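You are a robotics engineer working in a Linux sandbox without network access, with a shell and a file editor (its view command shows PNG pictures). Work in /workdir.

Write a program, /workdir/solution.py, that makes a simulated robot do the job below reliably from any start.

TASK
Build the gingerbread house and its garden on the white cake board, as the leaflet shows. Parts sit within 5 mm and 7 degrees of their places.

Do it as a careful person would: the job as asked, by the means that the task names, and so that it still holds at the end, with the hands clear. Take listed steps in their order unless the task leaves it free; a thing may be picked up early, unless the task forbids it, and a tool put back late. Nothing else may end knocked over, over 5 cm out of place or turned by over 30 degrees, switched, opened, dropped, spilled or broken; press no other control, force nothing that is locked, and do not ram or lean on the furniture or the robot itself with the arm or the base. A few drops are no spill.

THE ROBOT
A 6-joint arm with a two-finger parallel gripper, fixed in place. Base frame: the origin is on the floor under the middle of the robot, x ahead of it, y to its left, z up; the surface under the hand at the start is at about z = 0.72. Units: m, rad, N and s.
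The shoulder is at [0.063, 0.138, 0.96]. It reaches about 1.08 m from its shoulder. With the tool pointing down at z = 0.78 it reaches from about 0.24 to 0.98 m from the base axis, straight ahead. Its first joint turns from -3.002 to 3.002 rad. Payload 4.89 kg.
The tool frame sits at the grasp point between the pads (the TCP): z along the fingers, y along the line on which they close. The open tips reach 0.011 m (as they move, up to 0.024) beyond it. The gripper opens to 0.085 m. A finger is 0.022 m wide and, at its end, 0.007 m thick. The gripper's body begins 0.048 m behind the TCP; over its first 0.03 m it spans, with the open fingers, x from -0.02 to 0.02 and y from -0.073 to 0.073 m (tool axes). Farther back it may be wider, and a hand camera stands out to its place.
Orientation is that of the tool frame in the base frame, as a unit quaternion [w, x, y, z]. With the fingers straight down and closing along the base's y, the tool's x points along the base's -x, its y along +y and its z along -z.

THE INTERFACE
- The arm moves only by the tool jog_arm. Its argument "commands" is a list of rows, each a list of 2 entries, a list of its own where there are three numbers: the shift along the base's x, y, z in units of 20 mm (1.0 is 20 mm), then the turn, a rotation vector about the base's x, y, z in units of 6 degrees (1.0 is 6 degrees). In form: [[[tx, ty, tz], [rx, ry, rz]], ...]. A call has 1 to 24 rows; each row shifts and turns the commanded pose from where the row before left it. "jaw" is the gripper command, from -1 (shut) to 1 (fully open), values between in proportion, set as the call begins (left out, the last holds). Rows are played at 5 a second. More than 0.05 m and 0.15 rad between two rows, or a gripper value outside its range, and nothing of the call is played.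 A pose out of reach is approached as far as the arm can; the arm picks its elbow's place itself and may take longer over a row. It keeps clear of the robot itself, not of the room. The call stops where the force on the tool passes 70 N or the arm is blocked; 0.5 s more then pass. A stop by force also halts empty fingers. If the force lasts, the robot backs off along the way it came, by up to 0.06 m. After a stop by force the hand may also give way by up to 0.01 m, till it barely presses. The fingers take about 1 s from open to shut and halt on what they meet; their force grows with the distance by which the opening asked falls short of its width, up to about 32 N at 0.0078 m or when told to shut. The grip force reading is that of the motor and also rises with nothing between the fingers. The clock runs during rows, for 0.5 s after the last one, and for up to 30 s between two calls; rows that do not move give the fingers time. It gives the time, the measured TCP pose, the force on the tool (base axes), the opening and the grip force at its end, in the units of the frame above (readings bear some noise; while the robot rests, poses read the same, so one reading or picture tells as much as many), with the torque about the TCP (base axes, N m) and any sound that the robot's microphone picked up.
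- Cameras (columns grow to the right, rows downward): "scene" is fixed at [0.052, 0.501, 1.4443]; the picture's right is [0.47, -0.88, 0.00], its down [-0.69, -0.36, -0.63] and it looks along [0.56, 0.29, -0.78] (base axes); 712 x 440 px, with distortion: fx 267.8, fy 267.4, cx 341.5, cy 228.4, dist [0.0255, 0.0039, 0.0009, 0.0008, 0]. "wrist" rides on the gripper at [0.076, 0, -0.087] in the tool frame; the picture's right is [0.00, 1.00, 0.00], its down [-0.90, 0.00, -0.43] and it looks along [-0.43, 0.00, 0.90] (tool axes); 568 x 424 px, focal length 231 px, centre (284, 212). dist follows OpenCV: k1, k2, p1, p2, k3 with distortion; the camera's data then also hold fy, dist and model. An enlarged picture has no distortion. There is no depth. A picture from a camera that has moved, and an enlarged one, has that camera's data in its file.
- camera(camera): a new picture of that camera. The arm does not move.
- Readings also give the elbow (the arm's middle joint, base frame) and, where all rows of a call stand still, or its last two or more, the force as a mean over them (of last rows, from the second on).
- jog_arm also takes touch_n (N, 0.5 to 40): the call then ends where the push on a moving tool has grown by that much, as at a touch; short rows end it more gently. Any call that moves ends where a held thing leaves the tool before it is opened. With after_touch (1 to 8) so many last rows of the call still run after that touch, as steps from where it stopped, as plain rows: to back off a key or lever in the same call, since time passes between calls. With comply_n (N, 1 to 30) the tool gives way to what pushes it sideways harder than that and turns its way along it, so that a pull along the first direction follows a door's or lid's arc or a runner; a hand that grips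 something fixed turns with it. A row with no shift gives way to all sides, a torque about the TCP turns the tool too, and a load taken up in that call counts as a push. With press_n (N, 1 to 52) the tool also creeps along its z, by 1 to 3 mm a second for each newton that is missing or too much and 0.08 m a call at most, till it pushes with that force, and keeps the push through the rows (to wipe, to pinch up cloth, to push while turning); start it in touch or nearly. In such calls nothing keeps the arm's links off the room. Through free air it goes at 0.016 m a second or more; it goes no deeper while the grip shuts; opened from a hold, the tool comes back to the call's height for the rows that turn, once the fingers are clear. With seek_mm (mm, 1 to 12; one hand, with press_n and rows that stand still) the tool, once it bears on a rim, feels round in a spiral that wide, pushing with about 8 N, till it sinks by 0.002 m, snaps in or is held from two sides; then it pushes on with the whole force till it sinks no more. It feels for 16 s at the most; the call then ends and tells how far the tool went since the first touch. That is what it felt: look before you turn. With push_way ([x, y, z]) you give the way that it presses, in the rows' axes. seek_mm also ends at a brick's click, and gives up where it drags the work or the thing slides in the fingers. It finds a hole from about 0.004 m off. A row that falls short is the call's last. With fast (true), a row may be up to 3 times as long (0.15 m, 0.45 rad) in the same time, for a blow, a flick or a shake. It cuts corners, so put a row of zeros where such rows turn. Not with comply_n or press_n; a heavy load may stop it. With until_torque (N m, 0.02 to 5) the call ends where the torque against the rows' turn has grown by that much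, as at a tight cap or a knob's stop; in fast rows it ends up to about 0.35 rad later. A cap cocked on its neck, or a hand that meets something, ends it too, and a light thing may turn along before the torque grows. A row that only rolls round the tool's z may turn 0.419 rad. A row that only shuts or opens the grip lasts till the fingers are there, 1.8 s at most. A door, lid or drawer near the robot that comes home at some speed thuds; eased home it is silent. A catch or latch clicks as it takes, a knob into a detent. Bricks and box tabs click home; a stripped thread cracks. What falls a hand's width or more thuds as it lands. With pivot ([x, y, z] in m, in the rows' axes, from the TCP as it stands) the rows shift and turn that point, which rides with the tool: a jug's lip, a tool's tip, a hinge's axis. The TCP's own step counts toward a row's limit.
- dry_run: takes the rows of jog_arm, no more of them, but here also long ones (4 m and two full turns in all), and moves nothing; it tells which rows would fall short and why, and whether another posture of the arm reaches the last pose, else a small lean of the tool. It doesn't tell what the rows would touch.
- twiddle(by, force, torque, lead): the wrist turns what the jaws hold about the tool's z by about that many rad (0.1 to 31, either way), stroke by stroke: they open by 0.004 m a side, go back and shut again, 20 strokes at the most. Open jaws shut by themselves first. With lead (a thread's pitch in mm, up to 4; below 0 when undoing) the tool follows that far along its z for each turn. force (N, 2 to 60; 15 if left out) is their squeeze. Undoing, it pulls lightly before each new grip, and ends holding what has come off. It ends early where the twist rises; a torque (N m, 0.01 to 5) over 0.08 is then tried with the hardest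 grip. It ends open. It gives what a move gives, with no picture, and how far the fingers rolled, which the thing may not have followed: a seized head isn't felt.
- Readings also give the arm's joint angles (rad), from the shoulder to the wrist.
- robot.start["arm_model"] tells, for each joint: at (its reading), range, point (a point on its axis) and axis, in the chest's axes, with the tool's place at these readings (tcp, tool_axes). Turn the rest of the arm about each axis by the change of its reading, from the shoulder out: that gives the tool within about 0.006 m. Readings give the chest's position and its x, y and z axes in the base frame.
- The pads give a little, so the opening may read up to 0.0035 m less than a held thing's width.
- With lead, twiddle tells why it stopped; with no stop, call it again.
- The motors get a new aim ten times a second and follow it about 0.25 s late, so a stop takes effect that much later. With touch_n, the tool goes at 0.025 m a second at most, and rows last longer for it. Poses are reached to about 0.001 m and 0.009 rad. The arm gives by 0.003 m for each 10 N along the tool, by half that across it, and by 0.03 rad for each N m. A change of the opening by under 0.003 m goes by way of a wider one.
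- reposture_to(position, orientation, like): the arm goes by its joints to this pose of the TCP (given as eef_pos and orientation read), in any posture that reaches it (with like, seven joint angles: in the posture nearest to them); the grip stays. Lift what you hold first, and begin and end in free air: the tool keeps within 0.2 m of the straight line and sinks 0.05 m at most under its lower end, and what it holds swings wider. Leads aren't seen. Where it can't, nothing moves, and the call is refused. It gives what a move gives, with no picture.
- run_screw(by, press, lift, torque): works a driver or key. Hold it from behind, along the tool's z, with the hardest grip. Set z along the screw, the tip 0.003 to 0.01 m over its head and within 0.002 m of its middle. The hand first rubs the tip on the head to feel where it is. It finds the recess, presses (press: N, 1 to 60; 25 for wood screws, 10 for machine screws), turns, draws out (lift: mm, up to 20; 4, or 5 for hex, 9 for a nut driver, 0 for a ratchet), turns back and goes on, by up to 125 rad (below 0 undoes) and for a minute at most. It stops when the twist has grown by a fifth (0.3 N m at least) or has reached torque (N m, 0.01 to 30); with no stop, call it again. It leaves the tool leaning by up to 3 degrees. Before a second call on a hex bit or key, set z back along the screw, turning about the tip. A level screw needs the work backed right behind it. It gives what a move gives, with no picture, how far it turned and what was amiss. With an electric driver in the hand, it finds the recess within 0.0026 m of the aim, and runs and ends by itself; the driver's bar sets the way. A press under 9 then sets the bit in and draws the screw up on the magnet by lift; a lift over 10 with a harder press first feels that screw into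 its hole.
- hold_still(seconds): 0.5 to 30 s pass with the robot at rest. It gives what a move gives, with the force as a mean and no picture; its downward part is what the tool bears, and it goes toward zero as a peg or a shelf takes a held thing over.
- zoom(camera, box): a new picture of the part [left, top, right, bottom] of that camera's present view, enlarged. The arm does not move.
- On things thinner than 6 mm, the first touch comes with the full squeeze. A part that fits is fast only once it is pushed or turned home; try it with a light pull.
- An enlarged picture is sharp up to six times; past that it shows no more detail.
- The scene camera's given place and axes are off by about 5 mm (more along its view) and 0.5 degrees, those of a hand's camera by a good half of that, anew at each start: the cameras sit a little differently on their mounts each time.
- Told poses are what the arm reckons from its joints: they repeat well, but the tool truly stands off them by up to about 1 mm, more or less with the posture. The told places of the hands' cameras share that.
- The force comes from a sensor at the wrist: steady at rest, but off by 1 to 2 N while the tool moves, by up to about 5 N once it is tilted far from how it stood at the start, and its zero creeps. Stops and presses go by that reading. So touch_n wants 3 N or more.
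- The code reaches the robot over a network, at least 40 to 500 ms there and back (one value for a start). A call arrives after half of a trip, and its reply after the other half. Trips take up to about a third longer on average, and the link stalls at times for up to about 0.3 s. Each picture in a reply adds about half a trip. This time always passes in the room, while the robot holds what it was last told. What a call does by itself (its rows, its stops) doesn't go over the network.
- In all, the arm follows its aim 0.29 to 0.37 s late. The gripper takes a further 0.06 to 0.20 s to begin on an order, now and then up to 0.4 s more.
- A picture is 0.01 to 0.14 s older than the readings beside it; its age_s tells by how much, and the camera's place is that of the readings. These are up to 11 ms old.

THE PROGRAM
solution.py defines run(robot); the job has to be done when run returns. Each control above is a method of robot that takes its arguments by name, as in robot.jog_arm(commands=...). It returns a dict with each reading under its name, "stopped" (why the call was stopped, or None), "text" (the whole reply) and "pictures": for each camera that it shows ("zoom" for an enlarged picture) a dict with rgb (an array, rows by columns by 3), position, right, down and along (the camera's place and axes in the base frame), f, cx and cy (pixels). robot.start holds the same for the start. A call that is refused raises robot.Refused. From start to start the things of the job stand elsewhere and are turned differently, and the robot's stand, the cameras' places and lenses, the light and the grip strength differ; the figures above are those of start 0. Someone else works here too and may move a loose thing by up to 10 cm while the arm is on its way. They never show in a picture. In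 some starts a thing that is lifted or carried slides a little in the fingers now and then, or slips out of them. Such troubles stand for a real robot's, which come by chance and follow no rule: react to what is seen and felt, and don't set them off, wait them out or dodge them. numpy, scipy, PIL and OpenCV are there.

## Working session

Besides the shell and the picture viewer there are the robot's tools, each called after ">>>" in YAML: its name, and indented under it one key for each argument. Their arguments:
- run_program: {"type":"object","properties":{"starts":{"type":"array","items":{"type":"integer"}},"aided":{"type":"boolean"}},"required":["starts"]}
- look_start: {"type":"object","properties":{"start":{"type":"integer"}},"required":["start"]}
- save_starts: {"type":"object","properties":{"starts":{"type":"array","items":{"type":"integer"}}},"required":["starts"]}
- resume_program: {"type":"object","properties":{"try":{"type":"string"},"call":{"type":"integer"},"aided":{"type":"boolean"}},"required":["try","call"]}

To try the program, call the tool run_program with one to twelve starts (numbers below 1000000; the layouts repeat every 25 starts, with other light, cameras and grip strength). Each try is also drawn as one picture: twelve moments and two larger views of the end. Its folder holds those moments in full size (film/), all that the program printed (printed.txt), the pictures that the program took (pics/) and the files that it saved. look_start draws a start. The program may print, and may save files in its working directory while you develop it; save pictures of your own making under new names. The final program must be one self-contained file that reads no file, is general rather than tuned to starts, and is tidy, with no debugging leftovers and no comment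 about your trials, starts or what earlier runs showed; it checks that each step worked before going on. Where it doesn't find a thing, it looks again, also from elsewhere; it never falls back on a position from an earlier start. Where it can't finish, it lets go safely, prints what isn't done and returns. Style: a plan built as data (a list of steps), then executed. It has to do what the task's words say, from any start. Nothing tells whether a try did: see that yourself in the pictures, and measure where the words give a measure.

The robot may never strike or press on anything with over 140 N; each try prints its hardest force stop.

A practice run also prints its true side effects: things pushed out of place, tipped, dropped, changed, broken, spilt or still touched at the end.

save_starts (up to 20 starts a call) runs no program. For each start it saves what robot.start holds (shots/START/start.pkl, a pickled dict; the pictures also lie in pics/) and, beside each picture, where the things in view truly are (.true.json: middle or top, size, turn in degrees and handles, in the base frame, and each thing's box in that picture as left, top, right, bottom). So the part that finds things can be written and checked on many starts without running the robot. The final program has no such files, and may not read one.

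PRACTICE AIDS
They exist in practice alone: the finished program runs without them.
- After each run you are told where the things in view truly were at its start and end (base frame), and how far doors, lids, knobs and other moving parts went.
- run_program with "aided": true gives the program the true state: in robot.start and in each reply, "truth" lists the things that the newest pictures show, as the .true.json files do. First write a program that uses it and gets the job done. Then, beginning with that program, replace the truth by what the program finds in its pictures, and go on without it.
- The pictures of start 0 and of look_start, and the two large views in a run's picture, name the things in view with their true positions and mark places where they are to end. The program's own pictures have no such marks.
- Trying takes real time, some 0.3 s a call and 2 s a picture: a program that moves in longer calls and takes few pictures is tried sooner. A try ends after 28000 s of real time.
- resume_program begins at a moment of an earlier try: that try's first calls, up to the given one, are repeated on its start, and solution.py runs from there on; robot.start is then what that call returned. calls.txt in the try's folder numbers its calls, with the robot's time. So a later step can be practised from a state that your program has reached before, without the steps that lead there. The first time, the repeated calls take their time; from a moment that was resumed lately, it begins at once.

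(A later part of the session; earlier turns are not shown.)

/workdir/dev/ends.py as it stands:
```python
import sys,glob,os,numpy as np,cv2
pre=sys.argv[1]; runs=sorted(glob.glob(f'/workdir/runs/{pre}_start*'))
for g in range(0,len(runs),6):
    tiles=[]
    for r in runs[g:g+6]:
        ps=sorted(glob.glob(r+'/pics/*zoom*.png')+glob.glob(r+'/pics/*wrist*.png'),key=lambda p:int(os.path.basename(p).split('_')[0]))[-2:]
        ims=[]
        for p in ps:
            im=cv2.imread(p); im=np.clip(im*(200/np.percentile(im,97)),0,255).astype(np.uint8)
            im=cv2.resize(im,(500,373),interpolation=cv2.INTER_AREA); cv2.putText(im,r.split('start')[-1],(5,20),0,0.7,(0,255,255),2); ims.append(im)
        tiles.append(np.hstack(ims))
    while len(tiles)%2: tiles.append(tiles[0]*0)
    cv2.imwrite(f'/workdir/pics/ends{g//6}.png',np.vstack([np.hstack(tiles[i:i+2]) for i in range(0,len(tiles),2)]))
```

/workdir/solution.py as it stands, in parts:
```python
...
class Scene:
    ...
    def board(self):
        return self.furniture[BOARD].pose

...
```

>>> run_program:
  starts: [748,749,754,756,757,759,761,762,763,764,766,767]

```text
start 748: the program ran to its end; ended at 1288 s after 621 calls; force stops 0; side effects: none; picture: runs/038_start748/film.png
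truly, at the start (base frame, m): slotted cake board middle [0.515, 0.446, 0.729], turned -48.0 degrees; gingerbread gable middle [0.309, 0.731, 0.781], turned -43.0 degrees; gingerbread wall middle [0.249, 0.684, 0.759], turned -43.0 degrees; gingerbread roof middle [0.812, 0.139, 0.738], turned -52.0 degrees; gingerbread fence middle [0.209, 0.633, 0.751], turned -43.0 degrees; tree biscuit foot middle [0.413, 0.636, 0.762], turned -43.0 degrees; tree biscuit tip middle [0.735, 0.369, 0.766], turned -45.0 degrees; pink lollipop middle [0.884, 0.12, 0.727], turned 14.0 degrees; gingerbread gable middle [0.36, 0.786, 0.781], turned -43.0 degrees; gingerbread wall middle [0.337, 0.603, 0.759], turned -43.0 degrees; gingerbread roof middle [0.91, 0.323, 0.734], turned -103.0 degrees; gingerbread fence middle [0.29, 0.559, 0.751], turned -43.0 degrees; tree biscuit foot middle [0.463, 0.691, 0.762], turned -43.0 degrees; tree biscuit tip middle [0.793, 0.311, 0.766], turned -45.0 degrees; pink lollipop middle [0.94, 0.155, 0.727], turned -15.0 degrees; gingerbread chimney middle [0.607, 0.236, 0.75], turned -125.0 degrees
truly, at the end (base frame, m): slotted cake board middle [0.515, 0.446, 0.729], turned -48.0 degrees; gingerbread gable middle [0.573, 0.498, 0.777], turned 132.0 degrees; gingerbread wall middle [0.572, 0.434, 0.755], turned 42.0 degrees; gingerbread roof middle [0.517, 0.496, 0.813], turned 132.0 degrees; gingerbread fence middle [0.503, 0.321, 0.747], turned 132.0 degrees; tree biscuit foot middle [0.422, 0.505, 0.759], turned 132.0 degrees; tree biscuit tip middle [0.422, 0.505, 0.776], turned 42.0 degrees; pink lollipop middle [0.494, 0.58, 0.761], turned 123.0 degrees; gingerbread gable middle [0.509, 0.44, 0.777], turned 132.0 degrees; gingerbread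 wall middle [0.51, 0.504, 0.755], turned -138.0 degrees; gingerbread roof middle [0.565, 0.443, 0.813], turned 132.0 degrees; gingerbread fence middle [0.389, 0.447, 0.747], turned 132.0 degrees; tree biscuit foot middle [0.563, 0.347, 0.759], turned 132.0 degrees; tree biscuit tip middle [0.563, 0.347, 0.776], turned 42.0 degrees; pink lollipop middle [0.645, 0.412, 0.761], turned 123.0 degrees; gingerbread chimney middle [0.541, 0.47, 0.848], turned 132.0 degrees
The house and its garden are built.

start 749: the program ran to its end; ended at 1346 s after 632 calls; force stops 0; side effects: none; picture: runs/038_start749/film.png
truly, at the start (base frame, m): slotted cake board middle [0.419, 0.496, 0.729], turned -48.0 degrees; gingerbread gable middle [0.198, 0.769, 0.781], turned -44.0 degrees; gingerbread wall middle [0.137, 0.724, 0.759], turned -44.0 degrees; gingerbread roof middle [0.571, 0.316, 0.738], turned 20.0 degrees; gingerbread fence middle [0.095, 0.673, 0.751], turned -44.0 degrees; tree biscuit foot middle [0.299, 0.673, 0.762], turned -44.0 degrees; tree biscuit tip middle [0.636, 0.41, 0.766], turned -45.0 degrees; pink lollipop middle [0.814, 0.249, 0.727], turned 116.0 degrees; gingerbread gable middle [0.249, 0.824, 0.781], turned -44.0 degrees; gingerbread wall middle [0.224, 0.641, 0.759], turned -44.0 degrees; gingerbread roof middle [0.687, 0.209, 0.738], turned 66.0 degrees; gingerbread fence middle [0.175, 0.598, 0.751], turned -44.0 degrees; tree biscuit foot middle [0.351, 0.727, 0.762], turned -44.0 degrees; tree biscuit tip middle [0.694, 0.352, 0.766], turned -45.0 degrees; pink lollipop middle [0.71, 0.434, 0.727], turned 5.0 degrees; gingerbread chimney middle [0.654, 0.115, 0.75], turned 29.0 degrees
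truly, at the end (base frame, m): slotted cake board middle [0.419, 0.496, 0.729], turned -48.0 degrees; gingerbread gable middle [0.477, 0.548, 0.777], turned 132.0 degrees; gingerbread roof middle [0.421, 0.546, 0.813], turned 132.0 degrees; gingerbread fence middle [0.407, 0.372, 0.747], turned 132.0 degrees; tree biscuit foot middle [0.326, 0.556, 0.759], turned -48.0 degrees; tree biscuit tip middle [0.326, 0.556, 0.776], turned 42.0 degrees; pink lollipop middle [0.551, 0.465, 0.761], turned 141.0 degrees; gingerbread gable middle [0.413, 0.491, 0.777], turned 132.0 degrees; gingerbread roof middle [0.468, 0.493, 0.813], turned -48.0 degrees; gingerbread fence middle [0.293, 0.499, 0.747], turned -48.0 degrees; tree biscuit foot middle [0.467, 0.398, 0.759], turned 132.0 degrees; tree biscuit tip middle [0.467, 0.398, 0.776], turned 42.0 degrees; pink lollipop middle [0.402, 0.632, 0.761], turned 86.0 degrees; gingerbread chimney middle [0.445, 0.52, 0.848], turned -48.0 degrees; red gumdrop middle [0.367, 0.48, 0.743], turned -123.0 degrees; yellow gumdrop middle [0.396, 0.447, 0.743], turned 169.0 degrees
The house and its garden are built.

start 754: the program ran to its end; ended at 1514 s after 640 calls; force stops 0; side effects: none; picture: runs/038_start754/film.png
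truly, at the start (base frame, m): slotted cake board middle [0.537, 0.53, 0.729], turned -45.0 degrees; gingerbread gable middle [0.311, 0.787, 0.781], turned -49.0 degrees; gingerbread wall middle [0.246, 0.748, 0.759], turned -49.0 degrees; gingerbread roof middle [0.682, 0.356, 0.738], turned 153.0 degrees; gingerbread fence middle [0.201, 0.701, 0.751], turned -49.0 degrees; tree biscuit foot middle [0.403, 0.682, 0.762], turned -49.0 degrees; tree biscuit tip middle [0.742, 0.445, 0.766], turned -45.0 degrees; pink lollipop middle [0.746, 0.149, 0.732], turned 30.0 degrees; gingerbread gable middle [0.368, 0.836, 0.781], turned -49.0 degrees; gingerbread wall middle [0.325, 0.657, 0.759], turned -49.0 degrees; gingerbread roof middle [0.855, 0.197, 0.736], turned -138.0 degrees; gingerbread fence middle [0.273, 0.618, 0.751], turned -49.0 degrees; tree biscuit foot middle [0.46, 0.731, 0.762], turned -49.0 degrees; tree biscuit tip middle [0.8, 0.387, 0.766], turned -45.0 degrees; pink lollipop middle [0.728, 0.066, 0.727], turned 58.0 degrees; gingerbread chimney middle [0.977, 0.319, 0.741], turned -47.0 degrees
truly, at the end (base frame, m): slotted cake board middle [0.537, 0.53, 0.729], turned -45.0 degrees; gingerbread gable middle [0.593, 0.586, 0.777], turned 135.0 degrees; gingerbread wall middle [0.595, 0.522, 0.755], turned 45.0 degrees; gingerbread roof middle [0.538, 0.581, 0.813], turned 135.0 degrees; gingerbread fence middle [0.532, 0.406, 0.747], turned 135.0 degrees; tree biscuit foot middle [0.441, 0.584, 0.759], turned -45.0 degrees; tree biscuit tip middle [0.442, 0.584, 0.776], turned 45.0 degrees; pink lollipop middle [0.671, 0.507, 0.761], turned 127.0 degrees; gingerbread gable middle [0.532, 0.525, 0.777], turned 135.0 degrees; gingerbread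 wall middle [0.529, 0.589, 0.755], turned -135.0 degrees; gingerbread roof middle [0.588, 0.53, 0.813], turned 135.0 degrees; gingerbread fence middle [0.412, 0.526, 0.747], turned 135.0 degrees; tree biscuit foot middle [0.591, 0.434, 0.759], turned 135.0 degrees; tree biscuit tip middle [0.592, 0.434, 0.776], turned 45.0 degrees; pink lollipop middle [0.511, 0.662, 0.761], turned 162.0 degrees; gingerbread chimney middle [0.562, 0.555, 0.848], turned -45.0 degrees
The house and its garden are built.

start 756: the program ran to its end; ended at 1335 s after 569 calls; force stops 0; side effects: none; picture: runs/038_start756/film.png
truly, at the start (base frame, m): slotted cake board middle [0.564, 0.401, 0.729], turned -45.0 degrees; gingerbread gable middle [0.307, 0.657, 0.781], turned -44.0 degrees; gingerbread wall middle [0.245, 0.613, 0.759], turned -44.0 degrees; gingerbread roof middle [1.029, 0.28, 0.729], turned -170.0 degrees; gingerbread fence middle [0.204, 0.563, 0.751], turned -44.0 degrees; tree biscuit foot middle [0.407, 0.56, 0.762], turned -44.0 degrees; tree biscuit tip middle [0.742, 0.304, 0.766], turned -45.0 degrees; pink lollipop middle [0.841, 0.098, 0.734], turned -132.0 degrees; gingerbread gable middle [0.359, 0.711, 0.781], turned -44.0 degrees; gingerbread wall middle [0.331, 0.529, 0.759], turned -44.0 degrees; gingerbread roof middle [0.712, 0.108, 0.738], turned 1.0 degrees; gingerbread fence middle [0.283, 0.486, 0.751], turned -44.0 degrees; tree biscuit foot middle [0.46, 0.614, 0.762], turned -44.0 degrees; tree biscuit tip middle [0.8, 0.246, 0.766], turned -45.0 degrees; pink lollipop middle [0.788, 0.028, 0.732], turned 154.0 degrees; gingerbread chimney middle [0.788, -0.101, 0.741], turned -139.0 degrees
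truly, at the end (base frame, m): slotted cake board middle [0.564, 0.401, 0.729], turned -45.0 degrees; gingerbread gable middle [0.619, 0.456, 0.777], turned 135.0 degrees; gingerbread wall middle [0.622, 0.393, 0.755], turned 45.0 degrees; gingerbread roof middle [0.612, 0.4, 0.813], turned 135.0 degrees; gingerbread fence middle [0.558, 0.277, 0.747], turned 135.0 degrees; tree biscuit foot middle [0.467, 0.456, 0.759], turned 135.0 degrees; tree biscuit tip middle [0.467, 0.456, 0.776], turned 45.0 degrees; pink lollipop middle [0.697, 0.376, 0.761], turned 136.0 degrees; gingerbread gable middle [0.558, 0.396, 0.777], turned 135.0 degrees; gingerbread wall middle [0.555, 0.46, 0.755], turned -135.0 degrees; gingerbread roof middle [0.563, 0.451, 0.813], turned 135.0 degrees; gingerbread fence middle [0.438, 0.397, 0.747], turned 135.0 degrees; tree biscuit foot middle [0.617, 0.305, 0.759], turned 135.0 degrees; tree biscuit tip middle [0.616, 0.305, 0.776], turned 45.0 degrees; pink lollipop middle [0.538, 0.533, 0.761], turned 146.0 degrees; gingerbread chimney middle [0.588, 0.426, 0.848], turned 135.0 degrees
The house and its garden are built.

start 757: the program ran to its end; ended at 1324 s after 609 calls; force stops 0; side effects: none; picture: runs/038_start757/film.png
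truly, at the start (base frame, m): slotted cake board middle [0.421, 0.562, 0.729], turned -44.0 degrees; gingerbread gable middle [0.193, 0.818, 0.781], turned -45.0 degrees; gingerbread wall middle [0.131, 0.774, 0.759], turned -45.0 degrees; gingerbread roof middle [0.655, 0.207, 0.738], turned -53.0 degrees; gingerbread fence middle [0.088, 0.725, 0.751], turned -45.0 degrees; tree biscuit foot middle [0.292, 0.719, 0.762], turned -45.0 degrees; tree biscuit tip middle [0.636, 0.481, 0.766], turned -45.0 degrees; pink lollipop middle [0.63, 0.085, 0.727], turned -163.0 degrees; gingerbread gable middle [0.246, 0.871, 0.781], turned -45.0 degrees; gingerbread wall middle [0.216, 0.689, 0.759], turned -45.0 degrees; gingerbread roof middle [0.888, 0.471, 0.729], turned 136.0 degrees; gingerbread fence middle [0.166, 0.647, 0.751], turned -45.0 degrees; tree biscuit foot middle [0.345, 0.772, 0.762], turned -45.0 degrees; tree biscuit tip middle [0.694, 0.423, 0.766], turned -45.0 degrees; pink lollipop middle [0.582, 0.483, 0.732], turned -28.0 degrees; gingerbread chimney middle [0.67, 0.359, 0.75], turned 85.0 degrees
truly, at the end (base frame, m): slotted cake board middle [0.421, 0.562, 0.729], turned -44.0 degrees; gingerbread gable middle [0.475, 0.618, 0.777], turned 136.0 degrees; gingerbread roof middle [0.419, 0.611, 0.813], turned 136.0 degrees; gingerbread fence middle [0.418, 0.437, 0.747], turned 136.0 degrees; tree biscuit foot middle [0.324, 0.614, 0.759], turned -44.0 degrees; tree biscuit tip middle [0.324, 0.614, 0.776], turned 46.0 degrees; pink lollipop middle [0.392, 0.696, 0.761], turned 128.0 degrees; gingerbread gable middle [0.416, 0.557, 0.777], turned 136.0 degrees; gingerbread roof middle [0.471, 0.563, 0.813], turned 136.0 degrees; gingerbread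 fence middle [0.296, 0.555, 0.747], turned -44.0 degrees; tree biscuit foot middle [0.477, 0.467, 0.759], turned 136.0 degrees; tree biscuit tip middle [0.477, 0.467, 0.776], turned 46.0 degrees; pink lollipop middle [0.554, 0.539, 0.761], turned 135.0 degrees; gingerbread chimney middle [0.445, 0.587, 0.848], turned -44.0 degrees; red gumdrop middle [0.371, 0.541, 0.743], turned 93.0 degrees; yellow gumdrop middle [0.402, 0.511, 0.743], turned -104.0 degrees
The house and its garden are built.

start 759: the program ran to its end; ended at 1166 s after 589 calls; force stops 0; side effects: none; picture: runs/038_start759/film.png
truly, at the start (base frame, m): slotted cake board middle [0.405, 0.396, 0.729], turned 131.0 degrees; gingerbread gable middle [0.19, 0.691, 0.781], turned -42.0 degrees; gingerbread wall middle [0.13, 0.644, 0.759], turned -42.0 degrees; gingerbread roof middle [0.915, 0.241, 0.729], turned 152.0 degrees; gingerbread fence middle [0.089, 0.593, 0.751], turned -42.0 degrees; tree biscuit foot middle [0.293, 0.596, 0.762], turned -42.0 degrees; tree biscuit tip middle [0.636, 0.339, 0.766], turned -45.0 degrees; pink lollipop middle [0.589, 0.003, 0.731], turned 154.0 degrees; gingerbread gable middle [0.241, 0.746, 0.781], turned -42.0 degrees; gingerbread wall middle [0.218, 0.563, 0.759], turned -42.0 degrees; gingerbread roof middle [0.645, 0.147, 0.738], turned 60.0 degrees; gingerbread fence middle [0.171, 0.519, 0.751], turned -42.0 degrees; tree biscuit foot middle [0.344, 0.651, 0.762], turned -42.0 degrees; tree biscuit tip middle [0.694, 0.281, 0.766], turned -45.0 degrees; pink lollipop middle [0.53, 0.194, 0.736], turned 28.0 degrees; gingerbread chimney middle [0.503, 0.144, 0.75], turned 116.0 degrees
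truly, at the end (base frame, m): slotted cake board middle [0.405, 0.396, 0.729], turned 131.0 degrees; gingerbread gable middle [0.344, 0.344, 0.778], turned 131.0 degrees; gingerbread wall middle [0.347, 0.409, 0.755], turned -139.0 degrees; gingerbread roof middle [0.355, 0.401, 0.813], turned -49.0 degrees; gingerbread fence middle [0.419, 0.521, 0.747], turned -49.0 degrees; tree biscuit foot middle [0.496, 0.336, 0.759], turned 131.0 degrees; tree biscuit tip middle [0.496, 0.336, 0.776], turned 41.0 degrees; pink lollipop middle [0.274, 0.432, 0.761], turned 81.0 degrees; gingerbread gable middle [0.411, 0.402, 0.777], turned 131.0 degrees; gingerbread roof middle [0.401, 0.347, 0.813], turned -49.0 degrees; gingerbread fence middle [0.529, 0.392, 0.747], turned 131.0 degrees; tree biscuit foot middle [0.358, 0.496, 0.759], turned -49.0 degrees; tree biscuit tip middle [0.358, 0.497, 0.776], turned 41.0 degrees; pink lollipop middle [0.419, 0.264, 0.761], turned -148.0 degrees; gingerbread chimney middle [0.378, 0.374, 0.848], turned 131.0 degrees; yellow gumdrop middle [0.428, 0.446, 0.743], turned -124.0 degrees
The house and its garden are built.

start 761: the program ran to its end; ended at 1175 s after 602 calls; force stops 0; side effects: none; picture: runs/038_start761/film.png
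truly, at the start (base frame, m): slotted cake board middle [0.538, 0.541, 0.729], turned -40.0 degrees; gingerbread gable middle [0.293, 0.793, 0.781], turned -46.0 degrees; gingerbread wall middle [0.23, 0.75, 0.759], turned -46.0 degrees; gingerbread roof middle [0.611, 0.28, 0.738], turned -109.0 degrees; gingerbread fence middle [0.187, 0.701, 0.751], turned -46.0 degrees; tree biscuit foot middle [0.391, 0.693, 0.762], turned -46.0 degrees; tree biscuit tip middle [0.733, 0.451, 0.766], turned -43.0 degrees; pink lollipop middle [0.926, 0.328, 0.727], turned -169.0 degrees; gingerbread gable middle [0.347, 0.845, 0.781], turned -46.0 degrees; gingerbread wall middle [0.314, 0.664, 0.759], turned -46.0 degrees; gingerbread roof middle [0.839, 0.122, 0.729], turned -119.0 degrees; gingerbread fence middle [0.264, 0.622, 0.751], turned -46.0 degrees; tree biscuit foot middle [0.445, 0.745, 0.762], turned -46.0 degrees; tree biscuit tip middle [0.792, 0.395, 0.766], turned -43.0 degrees; pink lollipop middle [0.706, 0.143, 0.732], turned 5.0 degrees; gingerbread chimney middle [0.988, 0.306, 0.741], turned 60.0 degrees
truly, at the end (base frame, m): slotted cake board middle [0.538, 0.541, 0.729], turned -40.0 degrees; gingerbread gable middle [0.588, 0.601, 0.777], turned 140.0 degrees; gingerbread wall middle [0.596, 0.538, 0.755], turned 50.0 degrees; gingerbread roof middle [0.533, 0.59, 0.813], turned -40.0 degrees; gingerbread fence middle [0.544, 0.415, 0.747], turned 140.0 degrees; tree biscuit foot middle [0.437, 0.586, 0.759], turned 140.0 degrees; tree biscuit tip middle [0.437, 0.586, 0.776], turned 50.0 degrees; pink lollipop middle [0.672, 0.525, 0.761], turned 168.0 degrees; gingerbread gable middle [0.532, 0.535, 0.777], turned 140.0 degrees; gingerbread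 wall middle [0.524, 0.598, 0.755], turned -130.0 degrees; gingerbread roof middle [0.587, 0.545, 0.813], turned 140.0 degrees; gingerbread fence middle [0.413, 0.525, 0.747], turned 140.0 degrees; tree biscuit foot middle [0.599, 0.45, 0.759], turned 140.0 degrees; tree biscuit tip middle [0.6, 0.45, 0.776], turned 50.0 degrees; pink lollipop middle [0.498, 0.668, 0.761], turned -159.0 degrees; gingerbread chimney middle [0.561, 0.569, 0.848], turned 140.0 degrees
The house and its garden are built.

start 762: the program ran to its end; ended at 1242 s after 601 calls; force stops 0; side effects: none; picture: runs/038_start762/film.png
truly, at the start (base frame, m): slotted cake board middle [0.451, 0.439, 0.729], turned 27.0 degrees; gingerbread gable middle [0.233, 0.708, 0.781], turned -45.0 degrees; gingerbread wall middle [0.171, 0.665, 0.759], turned -45.0 degrees; gingerbread roof middle [0.634, 0.277, 0.738], turned -70.0 degrees; gingerbread fence middle [0.128, 0.615, 0.751], turned -45.0 degrees; tree biscuit foot middle [0.332, 0.609, 0.762], turned -45.0 degrees; tree biscuit tip middle [0.672, 0.375, 0.766], turned -45.0 degrees; pink lollipop middle [0.595, 0.116, 0.732], turned -80.0 degrees; gingerbread gable middle [0.286, 0.761, 0.781], turned -45.0 degrees; gingerbread wall middle [0.255, 0.579, 0.759], turned -45.0 degrees; gingerbread roof middle [0.701, 0.19, 0.738], turned -45.0 degrees; gingerbread fence middle [0.205, 0.537, 0.751], turned -45.0 degrees; tree biscuit foot middle [0.385, 0.661, 0.762], turned -45.0 degrees; tree biscuit tip middle [0.73, 0.317, 0.766], turned -45.0 degrees; pink lollipop middle [0.882, 0.21, 0.727], turned 169.0 degrees; gingerbread chimney middle [0.917, 0.172, 0.741], turned -103.0 degrees
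truly, at the end (base frame, m): slotted cake board middle [0.451, 0.439, 0.729], turned 27.0 degrees; gingerbread gable middle [0.416, 0.508, 0.777], turned -153.0 degrees; gingerbread wall middle [0.477, 0.492, 0.755], turned 117.0 degrees; gingerbread roof middle [0.403, 0.455, 0.813], turned -153.0 degrees; gingerbread fence middle [0.569, 0.396, 0.747], turned -153.0 degrees; tree biscuit foot middle [0.371, 0.364, 0.759], turned -153.0 degrees; tree biscuit tip middle [0.371, 0.365, 0.776], turned 117.0 degrees; pink lollipop middle [0.316, 0.454, 0.761], turned 60.0 degrees; gingerbread gable middle [0.455, 0.432, 0.777], turned -153.0 degrees; gingerbread wall middle [0.393, 0.449, 0.755], turned -63.0 degrees; gingerbread roof middle [0.467, 0.487, 0.813], turned -153.0 degrees; gingerbread fence middle [0.418, 0.319, 0.747], turned -153.0 degrees; tree biscuit foot middle [0.559, 0.46, 0.759], turned -153.0 degrees; tree biscuit tip middle [0.559, 0.461, 0.776], turned 117.0 degrees; pink lollipop middle [0.518, 0.555, 0.761], turned 82.0 degrees; gingerbread chimney middle [0.434, 0.472, 0.848], turned 27.0 degrees
The house and its garden are built.

start 763: the program ran to its end; ended at 1280 s after 594 calls; force stops 0; side effects: none; picture: runs/038_start763/film.png
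truly, at the start (base frame, m): slotted cake board middle [0.502, 0.495, 0.729], turned -45.0 degrees; gingerbread gable middle [0.252, 0.759, 0.781], turned -43.0 degrees; gingerbread wall middle [0.191, 0.713, 0.759], turned -43.0 degrees; gingerbread roof middle [0.681, 0.322, 0.738], turned 138.0 degrees; gingerbread fence middle [0.15, 0.663, 0.751], turned -43.0 degrees; tree biscuit foot middle [0.353, 0.663, 0.762], turned -43.0 degrees; tree biscuit tip middle [0.707, 0.41, 0.766], turned -45.0 degrees; pink lollipop middle [0.965, 0.265, 0.727], turned -101.0 degrees; gingerbread gable middle [0.303, 0.813, 0.781], turned -43.0 degrees; gingerbread wall middle [0.278, 0.631, 0.759], turned -43.0 degrees; gingerbread roof middle [0.626, 0.182, 0.738], turned -118.0 degrees; gingerbread fence middle [0.23, 0.587, 0.751], turned -43.0 degrees; tree biscuit foot middle [0.405, 0.717, 0.762], turned -43.0 degrees; tree biscuit tip middle [0.765, 0.352, 0.766], turned -45.0 degrees; pink lollipop middle [0.715, 0.448, 0.731], turned -172.0 degrees; gingerbread chimney middle [0.853, 0.115, 0.741], turned 104.0 degrees
truly, at the end (base frame, m): slotted cake board middle [0.502, 0.495, 0.729], turned -45.0 degrees; gingerbread gable middle [0.557, 0.55, 0.777], turned 135.0 degrees; gingerbread wall middle [0.56, 0.486, 0.755], turned 45.0 degrees; gingerbread roof middle [0.552, 0.494, 0.813], turned 135.0 degrees; gingerbread fence middle [0.497, 0.369, 0.747], turned 135.0 degrees; tree biscuit foot middle [0.406, 0.549, 0.759], turned -45.0 degrees; tree biscuit tip middle [0.406, 0.549, 0.776], turned 45.0 degrees; pink lollipop middle [0.634, 0.469, 0.761], turned 127.0 degrees; gingerbread gable middle [0.495, 0.488, 0.778], turned 135.0 degrees; gingerbread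 roof middle [0.502, 0.544, 0.813], turned -45.0 degrees; gingerbread fence middle [0.377, 0.49, 0.747], turned 135.0 degrees; tree biscuit foot middle [0.556, 0.399, 0.759], turned 135.0 degrees; tree biscuit tip middle [0.556, 0.399, 0.776], turned 45.0 degrees; pink lollipop middle [0.476, 0.627, 0.761], turned 143.0 degrees; gingerbread chimney middle [0.526, 0.519, 0.848], turned 135.0 degrees; red gumdrop middle [0.451, 0.475, 0.743], turned 144.0 degrees
The house and its garden are built.

start 764: the program ran to its end; ended at 1170 s after 600 calls; force stops 0; side effects: none; picture: runs/038_start764/film.png
truly, at the start (base frame, m): slotted cake board middle [0.471, 0.471, 0.729], turned -41.0 degrees; gingerbread gable middle [0.233, 0.724, 0.781], turned -43.0 degrees; gingerbread wall middle [0.172, 0.679, 0.759], turned -43.0 degrees; gingerbread roof middle [0.583, 0.263, 0.738], turned 148.0 degrees; gingerbread fence middle [0.131, 0.628, 0.751], turned -43.0 degrees; tree biscuit foot middle [0.335, 0.629, 0.762], turned -43.0 degrees; tree biscuit tip middle [0.657, 0.358, 0.766], turned -44.0 degrees; pink lollipop middle [0.682, 0.178, 0.736], turned -171.0 degrees; gingerbread gable middle [0.284, 0.779, 0.781], turned -43.0 degrees; gingerbread wall middle [0.259, 0.597, 0.759], turned -43.0 degrees; gingerbread roof middle [0.73, 0.042, 0.735], turned -170.0 degrees; gingerbread fence middle [0.211, 0.553, 0.751], turned -43.0 degrees; tree biscuit foot middle [0.386, 0.683, 0.762], turned -43.0 degrees; tree biscuit tip middle [0.716, 0.301, 0.766], turned -44.0 degrees; pink lollipop middle [0.607, 0.098, 0.736], turned -123.0 degrees; red gumdrop middle [0.409, 0.321, 0.73], turned 95.0 degrees
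truly, at the end (base frame, m): slotted cake board middle [0.471, 0.471, 0.729], turned -41.0 degrees; gingerbread gable middle [0.524, 0.532, 0.778], turned 139.0 degrees; gingerbread wall middle [0.529, 0.467, 0.755], turned 49.0 degrees; gingerbread roof middle [0.467, 0.521, 0.813], turned -41.0 degrees; gingerbread fence middle [0.475, 0.346, 0.747], turned 139.0 degrees; tree biscuit foot middle [0.372, 0.518, 0.759], turned 139.0 degrees; tree biscuit tip middle [0.371, 0.518, 0.776], turned 49.0 degrees; pink lollipop middle [0.606, 0.457, 0.761], turned 130.0 degrees; gingerbread gable middle [0.464, 0.464, 0.778], turned 139.0 degrees; gingerbread wall middle [0.458, 0.529, 0.755], turned -131.0 degrees; gingerbread roof middle [0.52, 0.474, 0.813], turned 139.0 degrees; gingerbread fence middle [0.347, 0.458, 0.747], turned 139.0 degrees; tree biscuit foot middle [0.531, 0.379, 0.759], turned 139.0 degrees; tree biscuit tip middle [0.531, 0.379, 0.776], turned 49.0 degrees; pink lollipop middle [0.437, 0.604, 0.761], turned 130.0 degrees; gingerbread chimney middle [0.494, 0.498, 0.848], turned 139.0 degrees
The house and its garden are built.

start 766: the program ran to its end; ended at 1352 s after 670 calls; force stops 0; side effects: none; picture: runs/038_start766/film.png
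truly, at the start (base frame, m): slotted cake board middle [0.338, 0.463, 0.729], turned -46.0 degrees; gingerbread gable middle [0.09, 0.73, 0.781], turned -41.0 degrees; gingerbread wall middle [0.031, 0.681, 0.759], turned -41.0 degrees; gingerbread roof middle [0.531, 0.235, 0.738], turned 138.0 degrees; gingerbread fence middle [-0.007, 0.629, 0.751], turned -41.0 degrees; tree biscuit foot middle [0.196, 0.638, 0.762], turned -41.0 degrees; tree biscuit tip middle [0.53, 0.375, 0.766], turned -45.0 degrees; pink lollipop middle [0.669, 0.114, 0.727], turned 8.0 degrees; gingerbread gable middle [0.139, 0.787, 0.781], turned -41.0 degrees; gingerbread wall middle [0.122, 0.603, 0.759], turned -41.0 degrees; gingerbread roof middle [0.785, 0.304, 0.729], turned 172.0 degrees; gingerbread fence middle [0.076, 0.557, 0.751], turned -41.0 degrees; tree biscuit foot middle [0.245, 0.695, 0.762], turned -41.0 degrees; tree biscuit tip middle [0.588, 0.317, 0.766], turned -45.0 degrees; pink lollipop middle [0.626, 0.382, 0.727], turned 158.0 degrees; gingerbread chimney middle [0.258, 0.297, 0.741], turned -122.0 degrees
truly, at the end (base frame, m): slotted cake board middle [0.338, 0.463, 0.729], turned -46.0 degrees; gingerbread gable middle [0.394, 0.518, 0.777], turned -46.0 degrees; gingerbread roof middle [0.339, 0.514, 0.813], turned -46.0 degrees; gingerbread fence middle [0.33, 0.338, 0.747], turned 133.0 degrees; tree biscuit foot middle [0.243, 0.519, 0.759], turned -46.0 degrees; tree biscuit tip middle [0.242, 0.519, 0.776], turned 44.0 degrees; pink lollipop middle [0.313, 0.598, 0.761], turned 143.0 degrees; gingerbread gable middle [0.33, 0.456, 0.778], turned -46.0 degrees; gingerbread wall middle [0.33, 0.521, 0.755], turned -136.0 degrees; gingerbread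 roof middle [0.387, 0.462, 0.813], turned 134.0 degrees; gingerbread fence middle [0.212, 0.461, 0.747], turned -46.0 degrees; tree biscuit foot middle [0.389, 0.366, 0.759], turned 134.0 degrees; tree biscuit tip middle [0.389, 0.366, 0.776], turned 44.0 degrees; pink lollipop middle [0.472, 0.436, 0.761], turned -174.0 degrees; gingerbread chimney middle [0.363, 0.488, 0.848], turned -46.0 degrees; red gumdrop middle [0.286, 0.445, 0.743], turned 147.0 degrees
The house and its garden are built.

start 767: the program ran to its end; ended at 1421 s after 615 calls; force stops 0; side effects: none; picture: runs/038_start767/film.png
truly, at the start (base frame, m): slotted cake board middle [0.433, 0.437, 0.729], turned -140.0 degrees; gingerbread gable middle [0.228, 0.712, 0.781], turned -45.0 degrees; gingerbread wall middle [0.166, 0.668, 0.759], turned -45.0 degrees; gingerbread roof middle [0.997, 0.245, 0.729], turned -21.0 degrees; gingerbread fence middle [0.124, 0.619, 0.751], turned -45.0 degrees; tree biscuit foot middle [0.327, 0.613, 0.762], turned -45.0 degrees; tree biscuit tip middle [0.672, 0.375, 0.766], turned -45.0 degrees; pink lollipop middle [0.588, 0.102, 0.732], turned 111.0 degrees; gingerbread gable middle [0.281, 0.765, 0.781], turned -45.0 degrees; gingerbread wall middle [0.251, 0.583, 0.759], turned -45.0 degrees; gingerbread roof middle [0.701, 0.19, 0.738], turned -45.0 degrees; gingerbread fence middle [0.202, 0.541, 0.751], turned -45.0 degrees; tree biscuit foot middle [0.38, 0.666, 0.762], turned -45.0 degrees; tree biscuit tip middle [0.73, 0.317, 0.766], turned -45.0 degrees; pink lollipop middle [0.616, 0.349, 0.732], turned -136.0 degrees; gingerbread chimney middle [0.653, 0.261, 0.75], turned 120.0 degrees
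truly, at the end (base frame, m): slotted cake board middle [0.433, 0.437, 0.729], turned -140.0 degrees; gingerbread gable middle [0.483, 0.378, 0.777], turned -140.0 degrees; gingerbread wall middle [0.42, 0.38, 0.755], turned -50.0 degrees; gingerbread roof middle [0.43, 0.387, 0.813], turned -140.0 degrees; gingerbread fence middle [0.309, 0.453, 0.747], turned -140.0 degrees; tree biscuit foot middle [0.495, 0.528, 0.759], turned -140.0 degrees; tree biscuit tip middle [0.495, 0.529, 0.776], turned -50.0 degrees; pink lollipop middle [0.568, 0.452, 0.761], turned 165.0 degrees; gingerbread gable middle [0.428, 0.443, 0.777], turned -140.0 degrees; gingerbread wall middle [0.492, 0.44, 0.755], turned 130.0 degrees; gingerbread roof middle [0.483, 0.433, 0.813], turned 40.0 degrees; gingerbread fence middle [0.439, 0.562, 0.747], turned -140.0 degrees; tree biscuit foot middle [0.333, 0.392, 0.759], turned -140.0 degrees; tree biscuit tip middle [0.333, 0.392, 0.776], turned -50.0 degrees; pink lollipop middle [0.396, 0.308, 0.761], turned 49.0 degrees; gingerbread chimney middle [0.456, 0.41, 0.848], turned -140.0 degrees
The house and its garden are built.
```

```bash
cd /workdir && cmp solution.py runs/038_start767/solution.py && echo same-as-run && cp solution.py old/solution_038_pure.py && rm -rf old/src_038 && cp -r src old/src_038 && cat > dev/num038.py <<'E'
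import numpy as np
# board(x,y,yaw), gableA, gableB, roofs, chimney, lollies, fences, feet+tips, walls, gumdrops
D={
748:((.515,.446,-48),(.573,.498),(.509,.44),[(.517,.496),(.565,.443)],(.541,.47),[(.494,.58),(.645,.412)],[(.503,.321),(.389,.447)],[(.422,.505),(.563,.347)],[(.572,.434),(.51,.504)],[]),
749:((.419,.496,-48),(.477,.548),(.413,.491),[(.421,.546),(.468,.493)],(.445,.52),[(.551,.465),(.402,.632)],[(.407,.372),(.293,.499)],[(.326,.556),(.467,.398)],[],[(.367,.48),(.396,.447)]),
754:((.537,.53,-45),(.593,.586),(.532,.525),[(.538,.581),(.588,.53)],(.562,.555),[(.671,.507),(.511,.662)],[(.532,.406),(.412,.526)],[(.441,.584),(.591,.434),(.592,.434)],[(.595,.522),(.529,.589)],[]),
756:((.564,.401,-45),(.619,.456),(.558,.396),[(.612,.4),(.563,.451)],(.588,.426),[(.697,.376),(.538,.533)],[(.558,.277),(.438,.397)],[(.467,.456),(.617,.305),(.616,.305)],[(.622,.393),(.555,.46)],[]),
757:((.421,.562,-44),(.475,.618),(.416,.557),[(.419,.611),(.471,.563)],(.445,.587),[(.392,.696),(.554,.539)],[(.418,.437),(.296,.555)],[(.324,.614),(.477,.467)],[],[(.371,.541),(.402,.511)]),
759:((.405,.396,131),(.344,.344),(.411,.402),[(.355,.401),(.401,.347)],(.378,.374),[(.274,.432),(.419,.264)],[(.419,.521),(.529,.392)],[(.496,.336),(.358,.496),(.358,.497)],[(.347,.409)],[(.428,.446)]),
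761:((.538,.541,-40),(.588,.601),(.532,.535),[(.533,.59),(.587,.545)],(.561,.569),[(.672,.525),(.498,.668)],[(.544,.415),(.413,.525)],[(.437,.586),(.599,.45),(.6,.45)],[(.596,.538),(.524,.598)],[]),
762:((.451,.439,27),(.416,.508),(.455,.432),[(.403,.455),(.467,.487)],(.434,.472),[(.316,.454),(.518,.555)],[(.569,.396),(.418,.319)],[(.371,.364),(.371,.365),(.559,.46),(.559,.461)],[(.477,.492),(.393,.449)],[]),
763:((.502,.495,-45),(.557,.55),(.495,.488),[(.552,.494),(.502,.544)],(.526,.519),[(.634,.469),(.476,.627)],[(.497,.369),(.377,.49)],[(.406,.549),(.556,.399)],[(.56,.486)],[(.451,.475)]),
764:((.471,.471,-41),(.524,.532),(.464,.464),[(.467,.521),(.52,.474)],(.494,.498),[(.606,.457),(.437,.604)],[(.475,.346),(.347,.458)],[(.372,.518),(.371,.518),(.531,.379)],[(.529,.467),(.458,.529)],[]),
766:((.338,.463,-46),(.394,.518),(.33,.456),[(.339,.514),(.387,.462)],(.363,.488),[(.313,.598),(.472,.436)],[(.33,.338),(.212,.461)],[(.243,.519),(.242,.519),(.389,.366)],[(.33,.521)],[(.286,.445)]),
767:((.433,.437,-140),(.483,.378),(.428,.443),[(.43,.387),(.483,.433)],(.456,.41),[(.568,.452),(.396,.308)],[(.309,.453),(.439,.562)],[(.495,.528),(.495,.529),(.333,.392)],[(.42,.38),(.492,.44)],[]),
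}
for s,(b,ga,gb,ro,ch,lo,fe,ft,wa,gu) in D.items():
    a=np.radians(b[2]); R=np.array([[np.cos(a),np.sin(a)],[-np.sin(a),np.cos(a)]])
    f=lambda p:R@(np.array(p)-b[:2])*1000
    e=lambda ps,g:max((np.hypot(abs(f(p)[0])-g[0],f(p)[1]-g[1]) for p in ps),default=np.nan)
    print(s,'gables %.1f %.1f'%(e([ga],(0,78)),e([gb],(0,-8))),'wall %.1f'%e(wa,(47,35)),'roof %.1f'%e(ro,(35.4,35)),'chim %.1f'%e([ch],(0,35)),'lolli %.1f'%e(lo,(112,75)),'fence %.1f'%e(fe,(85,-92)),'tree %.1f'%e(ft,(106,-30)),'gum %.1f'%e(gu,(22,-50)))
E
python3 dev/num038.py; python3 dev/ends.py 038
```

```text
same-as-run
748 gables 0.2 0.6 wall 0.7 roof 0.4 chim 0.6 lolli 1.9 fence 1.0 tree 0.7 gum nan
749 gables 0.2 0.4 wall nan roof 0.7 chim 0.6 lolli 3.4 fence 1.6 tree 1.3 gum 1.1
754 gables 1.2 0.9 wall 1.1 roof 1.8 chim 0.4 lolli 3.6 fence 1.2 tree 1.3 gum nan
756 gables 0.2 0.7 wall 1.1 roof 1.9 chim 0.8 lolli 1.4 fence 1.6 tree 1.7 gum nan
757 gables 0.2 0.9 wall nan roof 1.1 chim 0.4 lolli 2.3 fence 0.3 tree 0.6 gum 0.6
759 gables 2.3 0.8 wall 0.9 roof 1.3 chim 1.1 lolli 3.4 fence 1.2 tree 1.3 gum 0.7
761 gables 0.3 0.9 wall 0.6 roof 0.7 chim 1.3 lolli 3.4 fence 0.9 tree 0.9 gum nan
762 gables 0.6 0.4 wall 0.5 roof 1.1 chim 2.1 lolli 2.1 fence 1.1 tree 1.2 gum nan
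763 gables 0.2 1.9 wall 0.5 roof 0.8 chim 1.1 lolli 0.3 fence 0.8 tree 0.3 gum 0.2
764 gables 2.8 2.0 wall 0.9 roof 0.7 chim 0.6 lolli 3.2 fence 0.8 tree 0.7 gum nan
766 gables 0.8 2.7 wall 0.5 roof 1.3 chim 0.7 lolli 2.7 fence 1.1 tree 1.1 gum 1.2
767 gables 0.8 0.2 wall 0.6 roof 1.7 chim 0.5 lolli 1.1 fence 0.3 tree 0.9 gum nan
```

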